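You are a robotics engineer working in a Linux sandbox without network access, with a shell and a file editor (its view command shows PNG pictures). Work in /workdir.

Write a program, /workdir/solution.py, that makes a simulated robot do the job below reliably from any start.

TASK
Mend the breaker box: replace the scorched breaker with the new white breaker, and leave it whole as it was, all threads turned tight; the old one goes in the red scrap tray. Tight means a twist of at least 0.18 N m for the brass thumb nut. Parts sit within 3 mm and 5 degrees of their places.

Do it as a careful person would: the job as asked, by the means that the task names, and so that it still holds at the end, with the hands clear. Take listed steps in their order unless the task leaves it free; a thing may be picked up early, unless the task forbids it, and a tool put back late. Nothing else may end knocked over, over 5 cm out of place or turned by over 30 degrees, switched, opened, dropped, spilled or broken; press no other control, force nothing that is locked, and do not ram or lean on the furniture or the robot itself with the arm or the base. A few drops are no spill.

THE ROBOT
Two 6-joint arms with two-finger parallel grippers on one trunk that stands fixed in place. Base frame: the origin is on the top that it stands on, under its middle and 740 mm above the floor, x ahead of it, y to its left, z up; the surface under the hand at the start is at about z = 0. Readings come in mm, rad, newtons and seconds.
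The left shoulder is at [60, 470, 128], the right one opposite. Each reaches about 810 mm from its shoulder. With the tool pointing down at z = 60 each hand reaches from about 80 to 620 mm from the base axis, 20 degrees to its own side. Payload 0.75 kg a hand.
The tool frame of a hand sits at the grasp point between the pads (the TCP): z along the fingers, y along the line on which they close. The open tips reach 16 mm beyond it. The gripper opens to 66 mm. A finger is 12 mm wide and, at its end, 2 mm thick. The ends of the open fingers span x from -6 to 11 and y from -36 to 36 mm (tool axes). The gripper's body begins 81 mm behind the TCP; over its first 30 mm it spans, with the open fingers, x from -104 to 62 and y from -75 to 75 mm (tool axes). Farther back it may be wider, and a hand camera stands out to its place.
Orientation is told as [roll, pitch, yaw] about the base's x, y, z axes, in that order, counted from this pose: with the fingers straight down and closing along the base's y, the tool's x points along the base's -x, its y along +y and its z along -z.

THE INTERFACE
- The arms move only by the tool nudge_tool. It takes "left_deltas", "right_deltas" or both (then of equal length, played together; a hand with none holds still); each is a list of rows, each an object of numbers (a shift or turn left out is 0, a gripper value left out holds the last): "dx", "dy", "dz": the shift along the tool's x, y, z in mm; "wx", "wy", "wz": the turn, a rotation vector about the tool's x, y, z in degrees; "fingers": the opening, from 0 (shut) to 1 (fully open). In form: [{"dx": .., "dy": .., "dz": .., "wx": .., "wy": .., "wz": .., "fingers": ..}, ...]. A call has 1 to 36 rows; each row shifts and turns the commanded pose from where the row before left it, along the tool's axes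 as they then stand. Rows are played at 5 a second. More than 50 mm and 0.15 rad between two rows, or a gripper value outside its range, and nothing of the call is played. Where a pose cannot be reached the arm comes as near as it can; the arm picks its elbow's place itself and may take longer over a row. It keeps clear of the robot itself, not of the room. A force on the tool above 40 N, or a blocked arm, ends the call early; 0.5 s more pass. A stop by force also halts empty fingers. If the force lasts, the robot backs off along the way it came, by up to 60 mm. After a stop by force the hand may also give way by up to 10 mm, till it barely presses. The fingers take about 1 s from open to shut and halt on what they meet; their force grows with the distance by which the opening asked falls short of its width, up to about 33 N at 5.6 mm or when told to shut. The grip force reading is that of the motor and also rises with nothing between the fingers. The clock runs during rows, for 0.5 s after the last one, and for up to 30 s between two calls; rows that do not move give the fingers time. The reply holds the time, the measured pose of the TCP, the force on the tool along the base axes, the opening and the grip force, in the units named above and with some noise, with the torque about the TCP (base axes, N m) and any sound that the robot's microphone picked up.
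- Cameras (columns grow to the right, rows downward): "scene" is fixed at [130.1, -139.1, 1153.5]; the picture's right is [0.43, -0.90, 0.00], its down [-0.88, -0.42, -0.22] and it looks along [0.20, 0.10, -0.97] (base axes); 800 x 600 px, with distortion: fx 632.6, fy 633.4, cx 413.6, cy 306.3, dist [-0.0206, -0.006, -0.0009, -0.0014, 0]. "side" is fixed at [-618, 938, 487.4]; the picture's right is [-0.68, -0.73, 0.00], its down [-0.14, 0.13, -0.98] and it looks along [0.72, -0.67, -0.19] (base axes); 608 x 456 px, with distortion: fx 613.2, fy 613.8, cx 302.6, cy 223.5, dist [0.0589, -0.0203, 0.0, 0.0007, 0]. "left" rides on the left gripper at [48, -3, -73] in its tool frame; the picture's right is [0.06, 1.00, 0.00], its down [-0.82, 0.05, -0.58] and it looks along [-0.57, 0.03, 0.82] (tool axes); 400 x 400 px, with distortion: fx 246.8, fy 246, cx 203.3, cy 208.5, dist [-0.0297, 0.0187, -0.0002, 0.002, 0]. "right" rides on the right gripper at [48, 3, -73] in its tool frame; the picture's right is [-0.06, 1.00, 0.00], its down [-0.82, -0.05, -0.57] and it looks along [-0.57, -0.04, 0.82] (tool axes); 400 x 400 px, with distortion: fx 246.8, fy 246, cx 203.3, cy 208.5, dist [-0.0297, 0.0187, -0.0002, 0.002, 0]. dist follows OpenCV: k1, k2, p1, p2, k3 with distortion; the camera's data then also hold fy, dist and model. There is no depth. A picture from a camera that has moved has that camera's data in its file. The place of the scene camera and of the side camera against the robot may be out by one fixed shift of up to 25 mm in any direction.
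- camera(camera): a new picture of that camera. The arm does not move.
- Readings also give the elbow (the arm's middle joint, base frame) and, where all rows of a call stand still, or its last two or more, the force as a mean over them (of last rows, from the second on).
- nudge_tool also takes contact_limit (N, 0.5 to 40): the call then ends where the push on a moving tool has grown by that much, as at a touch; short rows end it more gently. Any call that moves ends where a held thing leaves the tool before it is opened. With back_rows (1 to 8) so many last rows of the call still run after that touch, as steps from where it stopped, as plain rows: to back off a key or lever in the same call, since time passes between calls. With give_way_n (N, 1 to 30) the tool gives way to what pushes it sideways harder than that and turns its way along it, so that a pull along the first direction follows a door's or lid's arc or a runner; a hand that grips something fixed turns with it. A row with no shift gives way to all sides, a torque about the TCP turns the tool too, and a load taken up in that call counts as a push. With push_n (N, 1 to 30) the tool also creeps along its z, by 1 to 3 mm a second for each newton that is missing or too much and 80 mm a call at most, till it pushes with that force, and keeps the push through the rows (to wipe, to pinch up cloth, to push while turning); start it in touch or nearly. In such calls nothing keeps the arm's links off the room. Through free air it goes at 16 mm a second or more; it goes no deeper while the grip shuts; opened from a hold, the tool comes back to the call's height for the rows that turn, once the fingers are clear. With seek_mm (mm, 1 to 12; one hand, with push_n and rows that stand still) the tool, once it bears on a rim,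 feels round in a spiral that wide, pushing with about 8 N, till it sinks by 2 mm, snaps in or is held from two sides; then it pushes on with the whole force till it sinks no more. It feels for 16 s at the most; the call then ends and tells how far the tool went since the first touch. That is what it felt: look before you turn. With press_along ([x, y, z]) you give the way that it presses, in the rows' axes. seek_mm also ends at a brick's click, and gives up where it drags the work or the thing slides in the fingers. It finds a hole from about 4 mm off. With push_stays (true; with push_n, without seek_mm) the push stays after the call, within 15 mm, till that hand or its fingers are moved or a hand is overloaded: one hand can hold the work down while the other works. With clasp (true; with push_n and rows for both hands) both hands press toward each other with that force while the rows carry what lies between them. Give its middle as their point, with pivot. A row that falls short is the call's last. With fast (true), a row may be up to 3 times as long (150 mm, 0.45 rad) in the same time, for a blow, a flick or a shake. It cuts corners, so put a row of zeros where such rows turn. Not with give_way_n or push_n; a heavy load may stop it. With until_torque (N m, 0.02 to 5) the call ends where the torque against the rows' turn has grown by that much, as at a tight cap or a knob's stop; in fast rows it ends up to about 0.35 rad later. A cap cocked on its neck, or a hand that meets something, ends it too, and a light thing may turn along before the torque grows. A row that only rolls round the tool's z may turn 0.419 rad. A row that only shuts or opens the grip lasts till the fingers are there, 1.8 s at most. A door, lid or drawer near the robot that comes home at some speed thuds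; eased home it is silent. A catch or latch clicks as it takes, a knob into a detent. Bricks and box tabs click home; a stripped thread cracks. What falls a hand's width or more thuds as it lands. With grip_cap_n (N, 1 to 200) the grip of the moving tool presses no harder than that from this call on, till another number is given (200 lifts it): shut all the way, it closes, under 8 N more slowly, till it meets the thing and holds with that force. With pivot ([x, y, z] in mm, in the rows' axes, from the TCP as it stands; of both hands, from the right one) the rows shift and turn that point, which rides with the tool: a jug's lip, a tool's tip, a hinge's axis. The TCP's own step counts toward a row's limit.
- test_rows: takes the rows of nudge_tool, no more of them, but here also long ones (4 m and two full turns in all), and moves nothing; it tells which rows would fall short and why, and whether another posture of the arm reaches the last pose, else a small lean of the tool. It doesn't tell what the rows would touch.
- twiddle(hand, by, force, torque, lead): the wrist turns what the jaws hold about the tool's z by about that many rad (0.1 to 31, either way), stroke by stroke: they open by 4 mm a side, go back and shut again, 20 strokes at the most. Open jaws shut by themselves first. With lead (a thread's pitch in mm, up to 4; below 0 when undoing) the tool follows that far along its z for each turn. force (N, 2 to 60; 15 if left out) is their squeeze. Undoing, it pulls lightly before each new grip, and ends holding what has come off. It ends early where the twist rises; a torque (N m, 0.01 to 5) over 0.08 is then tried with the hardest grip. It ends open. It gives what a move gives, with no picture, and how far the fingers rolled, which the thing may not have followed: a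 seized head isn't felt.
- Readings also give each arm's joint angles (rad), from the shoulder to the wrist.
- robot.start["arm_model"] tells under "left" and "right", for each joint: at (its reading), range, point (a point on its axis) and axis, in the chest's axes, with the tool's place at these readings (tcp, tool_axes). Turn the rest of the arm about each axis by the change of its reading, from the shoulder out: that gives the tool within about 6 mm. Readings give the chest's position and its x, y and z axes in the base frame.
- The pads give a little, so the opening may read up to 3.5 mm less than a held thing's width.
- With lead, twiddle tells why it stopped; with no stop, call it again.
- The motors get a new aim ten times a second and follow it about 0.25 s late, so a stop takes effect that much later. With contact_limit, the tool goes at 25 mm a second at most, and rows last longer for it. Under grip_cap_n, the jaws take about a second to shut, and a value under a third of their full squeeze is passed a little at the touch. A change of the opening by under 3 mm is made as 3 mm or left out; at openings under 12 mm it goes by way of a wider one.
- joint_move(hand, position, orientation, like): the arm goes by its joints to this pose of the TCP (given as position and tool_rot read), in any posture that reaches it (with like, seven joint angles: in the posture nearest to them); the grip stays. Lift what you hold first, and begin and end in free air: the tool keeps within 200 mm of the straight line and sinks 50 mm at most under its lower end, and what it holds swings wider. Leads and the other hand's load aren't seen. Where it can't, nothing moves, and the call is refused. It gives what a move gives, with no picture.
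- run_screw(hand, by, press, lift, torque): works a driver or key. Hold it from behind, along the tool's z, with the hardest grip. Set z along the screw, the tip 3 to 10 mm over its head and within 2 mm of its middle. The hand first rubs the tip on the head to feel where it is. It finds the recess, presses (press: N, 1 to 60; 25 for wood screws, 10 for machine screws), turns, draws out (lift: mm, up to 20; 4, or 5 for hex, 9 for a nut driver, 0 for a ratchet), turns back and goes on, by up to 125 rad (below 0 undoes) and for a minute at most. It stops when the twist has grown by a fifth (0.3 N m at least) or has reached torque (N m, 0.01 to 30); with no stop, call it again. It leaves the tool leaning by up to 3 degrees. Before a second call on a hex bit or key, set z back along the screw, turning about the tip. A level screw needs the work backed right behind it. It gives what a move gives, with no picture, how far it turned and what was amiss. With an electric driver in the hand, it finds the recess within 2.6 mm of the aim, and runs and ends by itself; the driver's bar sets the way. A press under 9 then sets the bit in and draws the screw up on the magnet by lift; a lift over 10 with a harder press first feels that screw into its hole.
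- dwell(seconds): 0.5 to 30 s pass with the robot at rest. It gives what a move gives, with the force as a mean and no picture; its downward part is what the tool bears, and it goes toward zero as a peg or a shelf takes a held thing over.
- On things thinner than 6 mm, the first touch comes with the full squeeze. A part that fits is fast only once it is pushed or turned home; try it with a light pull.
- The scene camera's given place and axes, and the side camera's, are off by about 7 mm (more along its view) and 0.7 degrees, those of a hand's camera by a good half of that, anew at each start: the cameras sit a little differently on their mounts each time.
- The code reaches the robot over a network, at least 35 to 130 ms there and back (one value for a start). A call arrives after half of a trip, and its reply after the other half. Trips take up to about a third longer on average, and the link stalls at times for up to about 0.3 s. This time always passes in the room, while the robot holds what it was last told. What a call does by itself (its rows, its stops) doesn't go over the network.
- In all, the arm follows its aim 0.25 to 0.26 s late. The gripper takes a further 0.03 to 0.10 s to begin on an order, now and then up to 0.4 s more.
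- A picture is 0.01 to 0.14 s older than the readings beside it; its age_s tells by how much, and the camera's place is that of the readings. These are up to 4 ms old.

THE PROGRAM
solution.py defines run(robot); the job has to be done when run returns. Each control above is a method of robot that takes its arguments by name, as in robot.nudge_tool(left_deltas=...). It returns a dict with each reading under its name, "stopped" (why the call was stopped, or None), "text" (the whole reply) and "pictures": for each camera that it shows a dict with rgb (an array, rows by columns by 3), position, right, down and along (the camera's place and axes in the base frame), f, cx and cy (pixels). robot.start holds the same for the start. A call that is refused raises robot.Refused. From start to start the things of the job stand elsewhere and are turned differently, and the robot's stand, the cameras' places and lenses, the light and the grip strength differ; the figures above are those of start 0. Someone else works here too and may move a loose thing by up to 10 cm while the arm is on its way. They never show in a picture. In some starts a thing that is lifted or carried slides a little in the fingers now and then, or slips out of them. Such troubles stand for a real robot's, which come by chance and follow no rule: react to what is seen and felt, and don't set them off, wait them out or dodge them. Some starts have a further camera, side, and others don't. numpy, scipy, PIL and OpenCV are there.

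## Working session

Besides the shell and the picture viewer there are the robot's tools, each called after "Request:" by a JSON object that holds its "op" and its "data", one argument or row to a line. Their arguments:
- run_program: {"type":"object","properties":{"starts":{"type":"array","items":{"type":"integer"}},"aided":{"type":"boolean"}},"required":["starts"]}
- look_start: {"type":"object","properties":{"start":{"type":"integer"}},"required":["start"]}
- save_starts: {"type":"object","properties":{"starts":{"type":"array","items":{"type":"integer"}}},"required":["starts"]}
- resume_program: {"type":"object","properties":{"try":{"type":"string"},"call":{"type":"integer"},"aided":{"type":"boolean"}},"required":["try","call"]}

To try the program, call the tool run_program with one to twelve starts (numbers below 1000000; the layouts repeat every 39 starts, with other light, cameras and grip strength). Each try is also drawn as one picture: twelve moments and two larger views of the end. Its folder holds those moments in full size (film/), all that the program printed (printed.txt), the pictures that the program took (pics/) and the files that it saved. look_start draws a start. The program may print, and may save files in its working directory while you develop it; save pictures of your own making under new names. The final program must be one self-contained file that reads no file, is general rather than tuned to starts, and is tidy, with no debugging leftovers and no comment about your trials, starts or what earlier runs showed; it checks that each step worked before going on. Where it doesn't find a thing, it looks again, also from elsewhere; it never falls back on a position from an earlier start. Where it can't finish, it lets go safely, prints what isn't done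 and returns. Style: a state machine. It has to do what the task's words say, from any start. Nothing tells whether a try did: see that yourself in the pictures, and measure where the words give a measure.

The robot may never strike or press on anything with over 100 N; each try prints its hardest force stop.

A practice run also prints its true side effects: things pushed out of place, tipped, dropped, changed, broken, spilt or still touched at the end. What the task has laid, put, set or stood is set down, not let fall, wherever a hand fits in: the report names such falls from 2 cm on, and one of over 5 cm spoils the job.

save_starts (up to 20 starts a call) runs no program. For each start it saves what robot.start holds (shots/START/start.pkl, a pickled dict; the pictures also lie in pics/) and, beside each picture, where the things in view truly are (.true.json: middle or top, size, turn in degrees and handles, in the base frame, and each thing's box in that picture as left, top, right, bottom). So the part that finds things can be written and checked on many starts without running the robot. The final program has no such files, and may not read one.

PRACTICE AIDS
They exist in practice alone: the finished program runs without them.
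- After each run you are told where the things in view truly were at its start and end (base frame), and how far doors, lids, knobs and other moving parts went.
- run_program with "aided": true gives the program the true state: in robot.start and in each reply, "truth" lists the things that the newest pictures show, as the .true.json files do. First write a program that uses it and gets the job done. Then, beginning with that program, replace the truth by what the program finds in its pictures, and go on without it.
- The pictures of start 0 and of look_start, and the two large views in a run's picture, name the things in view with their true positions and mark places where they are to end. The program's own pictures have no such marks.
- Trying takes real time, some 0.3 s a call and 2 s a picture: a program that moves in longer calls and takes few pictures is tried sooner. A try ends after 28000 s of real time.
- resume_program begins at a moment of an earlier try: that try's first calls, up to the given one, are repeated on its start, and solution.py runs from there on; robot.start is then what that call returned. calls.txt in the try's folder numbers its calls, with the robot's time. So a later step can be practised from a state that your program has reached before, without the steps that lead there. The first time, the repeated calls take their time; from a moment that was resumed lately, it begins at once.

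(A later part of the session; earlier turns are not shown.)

```bash
cd /workdir; ls; ls dev runs; wc -l dev/*.py; cat dev/bx.sh; cat dev/head.py dev/geom.py
```

```text
__pycache__
dev
pics
runs
shots
solution.py
start0
tmp
dev:
ba.py
bx.sh
dv.py
e1.py
e2.py
e3.py
e4.py
e5.py
fing.py
geom.py
hand.py
harness.py
head.py
job0.py
kin0.py
lg.py
lib0.py
mont.py
params.pkl
parts.py
pm.py
rec.py
vis.py
xl.py

runs:
003_start0
004_start1
004_start2
004_start5
005_start2
006_start2
006_start3
006_start7
007_start2
008_start2
009_start2
010_start2
011_start2
012_start2
   36 dev/ba.py
   27 dev/dv.py
   13 dev/e1.py
   36 dev/e2.py
   21 dev/e3.py
   12 dev/e4.py
   18 dev/e5.py
   68 dev/fing.py
   78 dev/geom.py
  319 dev/hand.py
   22 dev/harness.py
    8 dev/head.py
  144 dev/job0.py
   21 dev/kin0.py
   10 dev/lg.py
   42 dev/lib0.py
   13 dev/mont.py
   40 dev/parts.py
   35 dev/pm.py
   11 dev/rec.py
  248 dev/vis.py
   31 dev/xl.py
 1253 total
#!/bin/bash
# build an experiment:  bx.sh file [run state [then]]
cd /workdir; (cat dev/head.py dev/geom.py dev/vis.py dev/hand.py dev/parts.py dev/rec.py dev/xl.py dev/harness.py; python3 - $2 $3 $4 <<'P'
import sys,pickle,base64
a=sys.argv[1:]
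print("FIRST='setup'")
if a:
    m=[m for m in pickle.load(open('runs/%s/marks.pkl'%a[0],'rb')) if m[0]==a[1]][-1]
    print('RESUME=%r'%base64.b64encode(pickle.dumps(m))); print('THEN=%r'%(a[2] if len(a)>2 else None)); print('resume',a[0],'call',m[1],file=sys.stderr)
else: print('RESUME=None')
P
cat $1) > solution.py; python3 -m py_compile solution.py
import itertools
import math

import cv2
import numpy as np
from scipy.optimize import least_squares
from scipy.spatial.transform import Rotation

# --------------------------------------------------------------------------
# Poses: 4 x 4 matrices in mm.  A twist is [shift, rotation vector].
# --------------------------------------------------------------------------
TOOL_DOWN = np.diag([-1.0, 1.0, -1.0])


def pose(place=(0, 0, 0), axes=None):
    T = np.eye(4)
    T[:3, 3] = place
    if axes is not None:
        T[:3, :3] = axes
    return T


def turn(vector):
    return Rotation.from_rotvec(vector).as_matrix()


def turn_vector(axes):
    return Rotation.from_matrix(axes).as_rotvec()


def flat(x, y, z, yaw=0.0):
    """Pose of a level thing; yaw in degrees."""
    return pose((x, y, z), turn((0, 0, math.radians(yaw))))


def hand_pose(x, y, z, yaw, pitch=0.0):
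    """Tool pose with the fingers down; a pitch above 0 points the camera more steeply down."""
    return flat(x, y, z, yaw) @ pose(axes=turn((0, math.radians(pitch), 0)) @ TOOL_DOWN)


def inv(T):
    return pose(-T[:3, :3].T @ T[:3, 3], T[:3, :3].T)


def apply(T, points):
    return np.asarray(points, float) @ T[:3, :3].T + T[:3, 3]


def from_twist(v):
    return pose(v[:3], turn(v[3:]))


def to_twist(T):
    return np.r_[T[:3, 3], turn_vector(T[:3, :3])]


def shifted(T, dx=0.0, dy=0.0, dz=0.0):
    """T moved along the axes of the frame that it is given in."""
    return pose((dx, dy, dz)) @ T


def yaw_of(T):
    return math.degrees(math.atan2(T[1, 0] - T[0, 1], T[0, 0] + T[1, 1]))


def tilt_of(T):
    return math.degrees(math.acos(np.clip(T[2, 2], -1, 1)))


def levelled(T, z=None):
    return flat(T[0, 3], T[1, 3], T[2, 3] if z is None else z, yaw_of(T))


def wrap(degrees, period=360.0):
    return (degrees + period / 2) % period - period / 2


def spread(shift, angle):
    """Standard deviations of a twist, from mm and degrees."""
    return np.r_[np.broadcast_to(shift, 3), np.radians(np.broadcast_to(angle, 3))]


def unit(vectors):
    return vectors / np.maximum(np.linalg.norm(vectors, axis=-1, keepdims=True), 1e-9)
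```

```bash
cd /workdir; cat dev/vis.py
```

```text
# --------------------------------------------------------------------------
# Seeing: the edges of a solid are fitted to the edges of a picture.
# --------------------------------------------------------------------------
class Solid:
    """A rigid thing of blocks (x0, x1, y0, y1, z0, z1, colour) and upright drums (x, y, r, z0, z1, colour)."""

    def __init__(self, blocks=(), drums=(), pitch=3.0, counts=None):
        self.blocks, self.drums = list(blocks), list(drums)
        self.low = np.array([b[0:6:2] for b in blocks], float).reshape(-1, 3)
        self.high = np.array([b[1:6:2] for b in blocks], float).reshape(-1, 3)
        self.colours = np.array([part[-1] for part in self.blocks + self.drums], float)
        points, tangents = [], []
        self.counts = []
        for low, high in zip(self.low, self.high):
            for axis in range(3):
                length = high[axis] - low[axis]
                count = int(length / min(pitch, 1.0 + length / 12)) if length > 2.5 else 0
                if counts is not None:
                    count = counts[len(self.counts)]
                self.counts.append(count)
                for corner in ((0, 0), (0, 1), (1, 0), (1, 1)):
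                    edge = np.tile(np.where(np.insert(corner, axis, 0), high, low), (count, 1))
                    edge[:, axis] += length * (np.arange(count) + 0.5) / max(count, 1)
                    points.append(edge)
                    tangents.append(np.tile(np.eye(3)[axis], (count, 1)))
        for x, y, radius, z0, z1, _ in drums:
            count = 48 if radius > 5.5 else 12
            angle = np.arange(count) * 2 * math.pi / count
            for z in (z0, z1):
                points.append(np.c_[x + radius * np.cos(angle), y + radius * np.sin(angle), np.full(count, z)])
                tangents.append(np.c_[-np.sin(angle), np.cos(angle), np.zeros(count)])
        self.points, self.tangents = np.vstack(points), np.vstack(tangents)

    def cast(self, eye, rays):
        """For each ray: its parameter at the first hit (inf for none), the colour and the axis of the face."""
        rays = np.where(np.abs(rays) < 1e-9, 1e-9, rays)
        one, other = (self.low - eye) / rays[:, None], (self.high - eye) / rays[:, None]
        enter, leave = np.minimum(one, other), np.maximum(one, other).min(2)
        faces, enter = [enter.argmax(2)], enter.max(2)
        hits = [np.where((enter < leave) & (enter > 0), enter, np.inf)]
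        for x, y, radius, z0, z1, _ in self.drums:
            offset = eye[:2] - (x, y)
            a, b = (rays[:, :2] ** 2).sum(1), rays[:, :2] @ offset
            square = b * b - a * (offset @ offset - radius ** 2)
            root = np.sqrt(np.maximum(square, 0))
            one, other = (z0 - eye[2]) / rays[:, 2], (z1 - eye[2]) / rays[:, 2]
            cap, wall = np.minimum(one, other), (-b - root) / a
            enter, leave = np.maximum(cap, wall), np.minimum(np.maximum(one, other), (-b + root) / a)
            hits.append(np.where((square > 0) & (enter < leave) & (enter > 0), enter, np.inf)[:, None])
            faces.append(np.where(cap > wall, 2, 0)[:, None])
        hits, faces = np.hstack(hits), np.hstack(faces)
        row, first = np.arange(len(rays)), hits.argmin(1)
        return hits[row, first], self.colours[first], faces[row, first]


def joined(*placed):
    """One solid of several (solid, shift)."""
    blocks, drums = [], []
    for solid, (x, y, z) in placed:
        blocks += [(b[0] + x, b[1] + x, b[2] + y, b[3] + y, b[4] + z, b[5] + z, b[6]) for b in solid.blocks]
        drums += [(d[0] + x, d[1] + y, d[2], d[3] + z, d[4] + z, d[5]) for d in solid.drums]
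    return Solid(blocks, drums)


class View:
    """One picture, with the place of its camera in the frame that poses of things are given in."""

    def __init__(self, picture, camera=None):
        self.rgb = picture["rgb"]
        self.smooth = cv2.GaussianBlur(self.rgb.astype(np.float32), (0, 0), 0.6)
        self.focal = np.array([picture["f"], picture.get("fy", picture["f"])])
        self.centre = np.array([picture["cx"], picture["cy"]])
        self.dist = np.array(picture.get("dist", np.zeros(5)), float)
        axes = Rotation.from_matrix(np.array([picture[k] for k in ("right", "down", "along")]).T).as_matrix()
        self.camera = pose(picture["position"], axes) if camera is None else camera
        self.free = np.zeros(self.rgb.shape[:2], np.uint8)
        self.free[4:-4, 4:-4] = 1

    def project(self, points):
        local = apply(inv(self.camera), points)
        x, y = np.clip(local[:, :2] / np.maximum(local[:, 2:], 1.0), -2, 2).T
        k1, k2, p1, p2 = self.dist[:4]
        square = x * x + y * y
        gain = 1 + k1 * square + k2 * square ** 2
        bent = np.c_[x * gain + 2 * p1 * x * y + p2 * (square + 2 * x * x),
                     y * gain + 2 * p2 * x * y + p1 * (square + 2 * y * y)]
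        return np.where(local[:, 2:] > 5, bent * self.focal + self.centre, -1000.0)

    def rays(self, pixels):
        matrix = np.array([[self.focal[0], 0, self.centre[0]], [0, self.focal[1], self.centre[1]], [0, 0, 1]])
        plane = cv2.undistortPoints(np.asarray(pixels, float).reshape(-1, 1, 2), matrix, self.dist)[:, 0]
        return np.c_[plane, np.ones(len(plane))] @ self.camera[:3, :3].T

    def on_level(self, pixels, z):
        rays, eye = self.rays(pixels), self.camera[:3, 3]
        return eye + rays * ((z - eye[2]) / rays[:, 2:])

    def sees(self, pixels):
        column, row = np.round(pixels).astype(int).T
        rows, columns = self.free.shape
        return self.free[np.clip(row, 0, rows - 1), np.clip(column, 0, columns - 1)] > 0

    def colours_at(self, pixels):
        pixels = pixels.astype(np.float32)
        return cv2.remap(self.smooth, pixels[..., 0], pixels[..., 1], cv2.INTER_LINEAR,
                         borderMode=cv2.BORDER_REPLICATE)

    def normals(self, points, tangents):
        pixels = self.project(points)
        along = unit(self.project(points + 0.1 * tangents) - pixels)
        return pixels, along[:, ::-1] * (1, -1)

    def steps(self, pixels, normals, reach):
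        """Colour steps across the edges: offsets along the normals, the step and the mean brightness there."""
        offsets = np.arange(-reach - 1, reach + 1.01, 0.5)
        line = pixels[:, None] + offsets[:, None] * normals[:, None]
        along = (normals[:, ::-1] * (1, -1))[:, None]
        profile = sum(self.colours_at(line + k * along) for k in (-1.2, 0, 1.2)) / 3
        return offsets[1:-1], profile[:, 2:] - profile[:, :-2], profile[:, 1:-1].mean(2)


class Outline:
    """Those edge points of a solid that a view should show, with the colour step expected across each."""

    def __init__(self, view, solid, T, others=(), ground=None):
        scene = [(solid, T)] + list(others)
        points, tangents = apply(T, solid.points), solid.tangents @ T[:3, :3].T
        eye = view.camera[:3, 3]
        index = np.flatnonzero(view.sees(view.project(points)))
        rays = points[index] - eye
        index = index[self.look(scene, eye, rays)[0] > 1 - 0.25 / np.linalg.norm(rays, axis=1)]
        rays = points[index] - eye
        distance = np.linalg.norm(rays, axis=1, keepdims=True)
        across = np.cross(tangents[index], unit(rays))
        clear = np.linalg.norm(across, axis=1) > 0.3
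        across = unit(across) * 1.3 * distance / view.focal[0]
        (near0, colour0, face0), (near1, colour1, face1) = (self.look(scene, eye, rays + k * across) for k in (-1, 1))
        for near, colour in ((near0, colour0), (near1, colour1)):
            colour[np.isinf(near)] = np.nan if ground is None else ground
        step = colour1 - colour0
        coloured = np.linalg.norm(step, axis=1) > 45
        gap = np.abs(np.minimum(near0, 9) - np.minimum(near1, 9)) * distance[:, 0]
        keep = clear & (coloured | (face0 != face1) | (gap > 12) | np.isnan(step[:, 0]))
        self.index = index[keep]
        self.points, self.tangents = solid.points[self.index], solid.tangents[self.index]
        pixels, normals = view.normals(points[self.index], tangents[self.index])
        side = np.sign(((view.project(points[self.index] + across[keep]) - pixels) * normals).sum(1))
        lit = np.where((face0 == 2)[:, None], colour0, 0.6 * colour0), np.where((face1 == 2)[:, None], colour1, 0.6 * colour1)
        sure = (np.linalg.norm(lit[1] - lit[0], axis=1) > 60) & ((step * (lit[1] - lit[0])).sum(1) >= 0)
        self.step = np.where(sure[:, None], unit(np.nan_to_num(lit[1] - lit[0])), 0)[keep] * side[:, None]
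        self.sure = sure[keep]

    @staticmethod
    def look(scene, eye, rays):
        near, colour, face = np.full(len(rays), np.inf), np.zeros((len(rays), 3)), np.full(len(rays), 2)
        for solid, T in scene:
            hit = solid.cast(apply(inv(T), eye), rays @ T[:3, :3])
            nearer = hit[0] < near
            near[nearer], colour[nearer], face[nearer] = (value[nearer] for value in hit)
        return near, colour, face

    def place(self, view, T):
        return view.normals(apply(T, self.points), self.tangents @ T[:3, :3].T)

    def strength(self, view, pixels, normals, reach):
        """How much each place along each normal looks like the expected edge."""
        offsets, steps, brightness = view.steps(pixels, normals, reach)
        size = np.linalg.norm(steps, axis=2)
        agrees = (steps * self.step[:, None]).sum(2) / np.maximum(size, 1e-6)
        weight = np.where(self.sure[:, None], np.clip(0.6 + agrees, 0, 1), 0.8)
        return offsets, size, weight / (brightness + 40)

    def edges(self, view, T, reach):
        """Up to three picture edges near each point: pixels, normals, their offsets and their worth."""
        pixels, normals = self.place(view, T)
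        offsets, size, gain = self.strength(view, pixels, normals, reach)
        before, here, after = size[:, :-2], size[:, 1:-1], size[:, 2:]
        worth = np.clip((here * gain[:, 1:-1] - 0.02) / 0.08, 0, 1) * ((here >= before) & (here > after))
        best = np.argsort(-worth * (1 + here / 1000) * (1 - 0.3 * np.abs(offsets[1:-1]) / reach), axis=1)[:, :3]
        place = offsets[1:-1] + 0.25 * (before - after) / np.minimum(before - 2 * here + after, -1e-6)
        return pixels, normals, np.take_along_axis(place, best, 1), np.take_along_axis(worth, best, 1)


class Fit:
    """A fitted pose; share is the part of the expected edge points found, error the twist's standard deviation."""

    def __init__(self, T, share=0.0, count=0, error=None):
        self.pose, self.share, self.count = T, share, count
        self.error = np.full(6, np.inf) if error is None else error


def fit(view, solid, T, doubt, others=(), ground=None, reaches=(8, 5, 3, 2), pivot=None, prior=None):
    """Refine the pose T of a solid.  It is believed to lie at prior (or T), within doubt: a twist about pivot."""
    prior = T if prior is None else prior
    pivot = prior if pivot is None else pivot
    carried = inv(pivot) @ prior
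    twist = to_twist(inv(pivot) @ T @ inv(carried))
    probes = np.diag(spread(0.01, 0.005))
    for reach in reaches:
        outline = Outline(view, solid, T, others, ground)
        if len(outline.points) < 10:
            return Fit(T)
        pixels, normals, offsets, worth = outline.edges(view, T, reach)

        def moved(v):
            return ((view.project(apply(pivot @ from_twist(v) @ carried, outline.points)) - pixels) * normals).sum(1)

        slope = np.stack([(moved(twist + probe) - moved(twist)) / probe.sum() for probe in probes], 1)
        for width in np.geomspace(0.6 * reach, max(0.2 * reach, 0.6), 5):
            misses = offsets - moved(twist)[:, None]
            weights = worth / (1 + (misses / width) ** 2) ** 2
            row, choice = np.arange(len(misses)), weights.argmax(1)
            miss, weight = misses[row, choice], weights[row, choice] / (1.5 * width) ** 2
            normal = slope.T @ (slope * weight[:, None]) + np.diag(doubt ** -2.0)
            twist = twist + np.linalg.solve(normal, slope.T @ (weight * miss) - twist / doubt ** 2)
        T = pivot @ from_twist(twist) @ carried
    found = (np.abs(miss) < 0.9) & (worth[row, choice] > 0.1)
    return Fit(T, found.mean(), int(found.sum()), np.sqrt(np.diag(np.linalg.inv(normal))))


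def search(view, solid, guesses, reach, others=(), ground=None, keep=3):
    """Slide each guessed pose over the picture by up to reach pixels; the best (score, pose, pixel shift)."""
    scale = cv2.GaussianBlur(view.smooth, (0, 0), 1.0)
    gain = (view.free / (scale.mean(2) + 40))[..., None].astype(np.float32)
    pad = reach + 1
    slopes = [np.pad(cv2.Sobel(scale, cv2.CV_32F, *order) * gain / 8, ((pad, pad), (pad, pad), (0, 0)))
              for order in ((1, 0), (0, 1))]
    results = []
    for T in guesses:
        outline = Outline(view, solid, T, others, ground)
        if len(outline.points) < 10:
            continue
        pixels, normals = outline.place(view, T)
        score = np.zeros((2 * reach + 1,) * 2, np.float32)
        chosen = np.unique(np.linspace(0, len(pixels) - 1, 260).astype(int))
        for k in chosen:
            column, row = np.round(pixels[k]).astype(int) + 1
            window = np.s_[row:row + 2 * reach + 1, column:column + 2 * reach + 1]
            step = np.float32(normals[k, 0]) * slopes[0][window] + np.float32(normals[k, 1]) * slopes[1][window]
            if outline.sure[k]:
                score += np.clip(step @ outline.step[k].astype(np.float32), -0.02, 0.05)
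            else:
                score += 0.5 * np.minimum(np.abs(step).max(2), 0.05)
        row, column = np.unravel_index(score.argmax(), score.shape)
        results.append((score.max() / (len(chosen) + 20) / 0.05, T, pixels.mean(0), np.array([column, row]) - reach))
    return sorted(results, key=lambda result: -result[0])[:keep]
```

```bash
cd /workdir; cat dev/hand.py
```

```text
# --------------------------------------------------------------------------
# Moving: a hand with soft joints whose readings are corrected by its camera.
# --------------------------------------------------------------------------
FULL_OPENING = 66.0
FINGER_EDGES = (((8.4, 1.9, 15.9), (13.4, 12.7, -8.8), 14),      # outline of one finger; y from its pad
                ((8.4, -0.1, 15.9), (-1.4, -0.1, 15.9), 6),
                ((-1.4, -0.1, 15.9), (-22.1, 5.7, -40.8), 22))
FINGER_HULL = np.array([(9.6, -1, 17), (-3, -1, 17), (-28, 6, -50), (-28, 60, -50), (19, 60, -50), (19, 28, -32)])
MOUNTS = {"left": pose((48, -3, -73), turn((-0.4902, -0.4611, 1.4598))),
          "right": pose((48, 3, -73), turn((-0.4691, -0.4983, 1.5745)))}
JOINTS = [0, 1, 3, 4, 5, 6]
JOINT_PLAY = np.radians([0.14, 0.7, 0.45, 0.1, 0.25, 0.25])      # how far a joint trails its aim, at first guess
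JOINT_JERK = np.radians([0.03, 0.12, 0.07, 0.04, 0.05, 0.08])    # scatter of a step that goes on the same way
JOINT_STILL = np.radians([0.015, 0.03, 0.03, 0.05, 0.04, 0.08])  # smaller steps are left out
ELBOW_ROOM = 22.0                                                # how far an elbow may stand out beyond its shoulder
STILL = {"dx": 0.0}


class Trouble(Exception):
    """A step did not work."""


class Kinematics:
    def __init__(self, start, side):
        model, chest = start["arm_model"][side], pose(start["chest position"], np.array(start["chest axes"]).T)
        self.at, self.range = np.array(model["at"])[JOINTS], np.array(model["range"])[JOINTS]
        self.points = apply(chest, model["point"])[JOINTS]
        self.axes = unit(np.array(model["axis"])[JOINTS] @ chest[:3, :3].T)
        self.tool = chest @ pose(model["tcp"], Rotation.from_matrix(np.array(model["tool_axes"]).T).as_matrix())
        self.shoulder = self.points[1]
        self.mirror = np.sign(self.axes[0, 2])                   # the sense of the first and the last joint

    def forward(self, angles):
        """The tool's pose, its slope by each joint, and the elbow's place."""
        T, axes, points = np.eye(4), [], []
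        for axis, point, spin in zip(self.axes, self.points, turn(self.axes * (angles - self.at)[:, None])):
            axes.append(T[:3, :3] @ axis)
            points.append(apply(T, point))
            T = T @ pose(point - spin @ point, spin)
        T = T @ self.tool
        return T, np.hstack([np.cross(axes, T[:3, 3] - np.array(points)), axes]).T, points[2]

    def inverse(self, goal, angles):
        """Joint angles near the given ones for a tool pose, or None."""
        for _ in range(40):
            T, slope, _ = self.forward(angles)
            miss = np.r_[goal[:3, 3] - T[:3, 3], turn_vector(goal[:3, :3] @ T[:3, :3].T)]
            if np.abs(miss / spread(0.01, 0.002)).max() < 1:
                return angles
            step = np.linalg.lstsq(slope, miss, rcond=None)[0]
            angles = angles + step * min(1.0, 0.35 / np.abs(step).max())
        return None

    def allows(self, angles, margin=0.03):
        return (angles is not None and (angles > self.range[:, 0] + margin).all() and (angles < self.range[:, 1] - margin).all()
                and abs(self.forward(angles)[2][1]) < abs(self.shoulder[1]) + ELBOW_ROOM)


class Hand:
    def __init__(self, robot, side):
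        self.robot, self.side = robot, side
        self.arm = Kinematics(robot.start, side)
        self.mount = MOUNTS[side]
        self.shift, self.tilt = np.zeros(3), np.eye(3)       # true pose against the read one
        self.width_offset = 0.0
        self.lag = {1: JOINT_PLAY.copy(), -1: -JOINT_PLAY}   # aim less angle, for each way a joint goes
        self.going = np.zeros(6)                             # the way each joint went last; 0 amid its play
        self.load, self.grasp = None, None                   # the part held, and its pose in the tool frame
        self.read(robot.start)
        self.aim = self.angles.copy()

    def read(self, reply):
        self.reply = reply
        axes = Rotation.from_euler("xyz", reply[self.side + "_tool_rot"]).as_matrix() @ TOOL_DOWN
        self.reading = pose(reply[self.side + "_position"], axes)
        rounded = np.array(reply[self.side + "_joint angles"])[JOINTS]
        exact = self.arm.inverse(self.reading, rounded)
        self.angles = rounded if exact is None else exact
        self.width = reply[self.side + "_grip_width"] + self.width_offset
        self.force = np.array(reply[self.side + "_contact_force"])
        self.twist = reply[self.side + "_wrist_torque"][2]

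    @property
    def pose(self):
        return pose(self.reading[:3, 3] + self.shift, self.tilt @ self.reading[:3, :3])

    @property
    def yaw(self):
        return yaw_of(self.pose @ pose(axes=TOOL_DOWN))

    @property
    def wrist(self):
        """The roll of the wrist in degrees, clockwise as seen from above."""
        return self.arm.mirror * math.degrees(self.angles[5])

    def as_read(self, T):
        return pose(T[:3, 3] - self.shift, self.tilt.T @ T[:3, :3])

    def correct(self, true_pose):
        self.shift = true_pose[:3, 3] - self.reading[:3, 3]
        self.tilt = true_pose[:3, :3] @ self.reading[:3, :3].T

    # ---- planning ----

    def posture(self, goal):
        """The joint angles with the elbow up that give a true pose, or None."""
        goal = self.as_read(goal)
        heading = math.atan2(*(goal[:3, 3] - self.arm.shoulder)[1::-1])
        roll = math.radians(wrap(math.degrees(heading) - yaw_of(goal @ pose(axes=TOOL_DOWN))))
        angles = self.arm.inverse(goal, np.array([self.arm.mirror * heading, 0.3, 1.5, 0.0, 1.35, self.arm.mirror * roll]))
        return angles if self.arm.allows(angles) else None

    def within_reach(self, goal):
        """The goal, with the fingers leant away from the shoulder as far as the reach asks."""
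        axis = np.cross(unit((goal[:3, 3] - self.arm.shoulder) * (1, 1, 0)), (0, 0, 1))
        for lean in np.radians(np.arange(0, 31, 3)):
            leant = pose(goal[:3, 3], turn(lean * axis) @ goal[:3, :3])
            angles = self.posture(leant)
            if angles is not None and angles[2] > 0.45:
                return leant
        return goal

    def way_to(self, goal, step, angle_step=5.5):
        """Joint angles along the straight way to a true pose, turning round the side that the wrist allows."""
        goal, start = self.as_read(goal), self.reading
        spin = turn_vector(goal[:3, :3] @ start[:3, :3].T)
        line = goal[:3, 3] - start[:3, 3]
        size = np.linalg.norm(spin)
        for spin in (spin, spin * (1 - 2 * math.pi / size)) if size > 0.5 else (spin,):
            count = max(1, math.ceil(np.linalg.norm(line) / step), math.ceil(np.degrees(np.linalg.norm(spin)) / angle_step))
            way = [self.angles]
            for part in np.arange(1, count + 1) / count:
                way.append(self.arm.inverse(pose(start[:3, 3] + part * line, turn(part * spin) @ start[:3, :3]), way[-1]))
                if not self.arm.allows(way[-1]):
                    break
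            else:
                return way[1:]
        return None

    # ---- moving ----

    def call(self, rows, **options):
        """Play rows; returns why they stopped early, or None."""
        self.read(self.robot.nudge_tool(**{self.side + "_deltas": rows}, **options))
        stop = self.reply["stopped"] or next((key for key in self.reply if "out of reach" in key), None)
        if stop or "push_n" in options:
            self.aim, self.going = self.slack(), np.zeros(6)
        return stop

    def slack(self):
        """The aim that leaves each joint amid its play."""
        return self.angles + (self.lag[1] + self.lag[-1]) / 2

    def rows_to(self, aim):
        def rows_for(change):
            twist = to_twist(change)
            if np.linalg.norm(twist[:3]) > 48 or np.linalg.norm(twist[3:]) > 0.145:
                half = from_twist(twist / 2)
                return rows_for(half) + rows_for(inv(half) @ change)
            return [dict(zip(("dx", "dy", "dz", "wx", "wy", "wz"), np.r_[twist[:3], np.degrees(twist[3:])].tolist()))]

        before, self.aim = self.aim, aim
        return rows_for(inv(self.arm.forward(before)[0]) @ self.arm.forward(aim)[0])

    def follow(self, way, opening=None, rest=0, free=True, **options):
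        """Pass through joint angles, each joint's aim leading by its play."""
        if way is None:
            raise Trouble("the %s hand cannot reach its goal" % self.side)
        before, at, going, rows = self.angles, self.angles, np.zeros(6), []
        for angles in way:
            moving = np.abs(angles - at) > JOINT_STILL
            going, at = np.where(moving, np.sign(angles - at), going), np.where(moving, angles, at)
            rows += self.rows_to(np.where(moving, angles + np.where(going > 0, self.lag[1], self.lag[-1]), self.aim))
        self.going = np.where(going == 0, self.going, going)
        if opening is not None:
            rows[0]["fingers"] = opening / FULL_OPENING
        rows += [STILL] * rest
        for first in range(0, len(rows), 36):
            stop = self.call(rows[first:first + 36], **options)
            if stop:
                raise Trouble("the %s hand was stopped: %s" % (self.side, stop))
        if free:
            self.learn_play(going, self.angles - before)

    def learn_play(self, going, gone):
        lag = self.aim - self.angles
        for j in np.flatnonzero(going):
            way = int(going[j])
            change = lag[j] - self.lag[way][j]
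            if abs(gone[j]) > 0.05:
                self.lag[way][j] += change
                self.lag[-way][j] += change
            elif gone[j] * way > JOINT_STILL[j] or gone[j] * way < -0.003:
                self.lag[way][j] += 0.7 * change
            else:
                self.lag[way][j] += change + 0.1 * way * JOINT_PLAY[j]
            half = (self.lag[1][j] - self.lag[-1][j]) / 2
            self.lag[-way][j] = self.lag[way][j] - 2 * way * np.clip(half, 0.3 * JOINT_PLAY[j], 1.6 * JOINT_PLAY[j])

    def move(self, goal, step=30.0, **options):
        """Go straight to a true pose."""
        self.follow(self.way_to(goal, step), **options)

    def swing(self, goal, **options):
        """Go to about a true pose through free air, all joints turning evenly."""
        end = self.posture(self.within_reach(goal))
        count = 0 if end is None else math.ceil(np.abs((end - self.angles) / (0.06, 0.06, 0.08, 0.12, 0.12, 0.13)).max())
        self.follow(np.linspace(self.angles, end, count + 1)[1:] if count else None, **options)

    def miss(self, goal, point=(0, 0, 0)):
        """The twist that would bring a point of the tool to where the goal has it."""
        now = self.pose
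        return np.r_[apply(goal, point) - apply(now, point), turn_vector(goal[:3, :3] @ now[:3, :3].T)]

    def adjust(self, goal, limits, point=(0, 0, 0), **options):
        """One small move toward a goal, by those joints that bring more than they scatter."""
        slope = self.arm.forward(self.angles)[1]
        slope[:3] += np.cross(slope[3:].T, self.pose[:3, :3] @ point).T
        slope, miss = slope / limits[:, None], self.miss(goal, point) / limits

        def plan(used):
            step = np.linalg.lstsq(slope * used, miss, rcond=1e-7)[0] * used
            scatter = np.where(step * self.going > 0, JOINT_JERK, JOINT_JERK + 0.2 * JOINT_PLAY) * used
            return ((miss - slope @ step) ** 2).sum() + ((slope * scatter) ** 2).sum(), step

        step = min(map(plan, np.array(list(itertools.product((0, 1), repeat=6)))[1:]), key=lambda each: each[0])[1]
        self.follow([self.angles + step * min(1.0, 0.12 / np.abs(step).max())], **options)

    def settle(self, goal, across=1.0, height=2.0, angle=0.8, point=(0, 0, 0), tries=10):
        """Adjust until the hand is within these limits of the goal; tells whether it is."""
        limits = spread((across, across, height), angle)
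        for left in range(tries, -1, -1):
            miss = self.miss(goal, point) / limits
            if max(np.hypot(*miss[:2]), abs(miss[2]), np.linalg.norm(miss[3:])) <= 1:
                return True
            if left:
                self.adjust(goal, limits, point)
        return False

    def fingers_row(self, opening):
        return {"fingers": opening / FULL_OPENING}

    def roll_rows(self, degrees, step=23.5):
        """Rows that turn the wrist alone; above 0 is clockwise as seen from above."""
        count = math.ceil(abs(degrees) / step)
        self.aim[5] += self.arm.mirror * math.radians(degrees)
        self.going[5] = self.arm.mirror * np.sign(degrees)
        return [{"wz": degrees / count}] * count

    def relax_rows(self):
        """Rows that take the strain off the joints, so that a jolt moves none of them."""
        self.going = np.zeros(6)
        return self.rows_to(self.slack())

    def open(self, opening):
        self.load = None
        self.call([self.fingers_row(opening), STILL])

    def shut(self, force):
        self.call(self.relax_rows() + [self.fingers_row(0), STILL], grip_cap_n=force)

    # ---- its camera ----

    def look(self):
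        view = View(self.robot.camera(camera=self.side)["pictures"][self.side], self.pose @ self.mount)
        for side in (-1, 1):
            hull = view.project(apply(self.pose, (FINGER_HULL + (0, self.width / 2, 0)) * (1, side, 1)))
            cv2.fillConvexPoly(view.free, cv2.convexHull(np.round(hull).astype(np.int32)), 0)
        return view

    def find_camera(self):
        """Fit the camera's place on the hand to the outline of the fingers at three openings; tells whether it fits."""
        shots = []
        for opening in (18.0, 42.0, FULL_OPENING):
            self.open(opening)
            self.call([STILL])
            shots.append((View(self.robot.camera(camera=self.side)["pictures"][self.side]), self.width - self.width_offset))
        parts = [np.linspace(0.15, 0.9, count)[:, None] for *_, count in FINGER_EDGES]
        line = np.vstack([np.add(a, part * np.subtract(b, a)) for (a, b, _), part in zip(FINGER_EDGES, parts)])
        along = np.vstack([np.tile(unit(np.subtract(b, a)), (count, 1)) for a, b, count in FINGER_EDGES])

        def both(points, width=0.0):
            return np.vstack([(points + (0, width / 2, 0)) * (1, side, 1) for side in (-1, 1)])

        def outline(view, width, v):
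            view.camera = pose(v[:3] + MOUNTS[self.side][:3, 3], turn(v[3:6]) @ MOUNTS[self.side][:3, :3])
            pixels, normals = view.normals(both(line, width + v[6]), both(along))
            inside = view.project(both(np.tile((-3.0, 10.0, -10.0), (len(line), 1)), width))
            return pixels, normals * np.sign(((pixels - inside) * normals).sum(1, keepdims=True))

        def misses(v):
            return np.concatenate([((outline(*shot, v)[0] - found) * normals).sum(1)
                                   for shot, (found, normals) in zip(shots, edges)])

        doubt, v = np.r_[spread(4.0, 0.25), 0.4], np.zeros(7)
        grid = np.stack(np.meshgrid(*[np.arange(-15, 15.1, 1.5)] * 3), -1).reshape(-1, 1, 3)
        score = 0.0
        for view, width in shots:
            normals = outline(view, width, v)[1]
            pixels = view.project((both(line, width) - grid).reshape(-1, 3)).reshape(len(grid), -1, 2)
            rise = view.colours_at(pixels + 4 * normals).max(2) - view.colours_at(pixels - 4 * normals).max(2)
            score = score + np.clip(rise, -20, 60).sum(1)
        v[:3] = grid[score.argmax(), 0]
        for reach in (7, 4, 2):
            edges = []
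            for view, width in shots:
                pixels, normals = outline(view, width, v)
                offsets, steps, _ = view.steps(pixels, normals, reach)
                rise = np.maximum(steps.mean(2), 0)
                weight = rise ** 4 * (np.abs(offsets - offsets[rise.argmax(1), None]) < 2.1) + 1e-9
                edges.append((pixels + normals * ((weight @ offsets) / weight.sum(1))[:, None], normals))
            v = least_squares(lambda v: np.r_[np.arcsinh(misses(v) / 0.4), 0.5 * v / doubt], v, x_scale=doubt).x
        if (np.abs(misses(v)) < 0.7).mean() < 0.7:
            return False
        outline(*shots[0], v)
        self.mount, self.width_offset = shots[0][0].camera, v[6]
        return True
```

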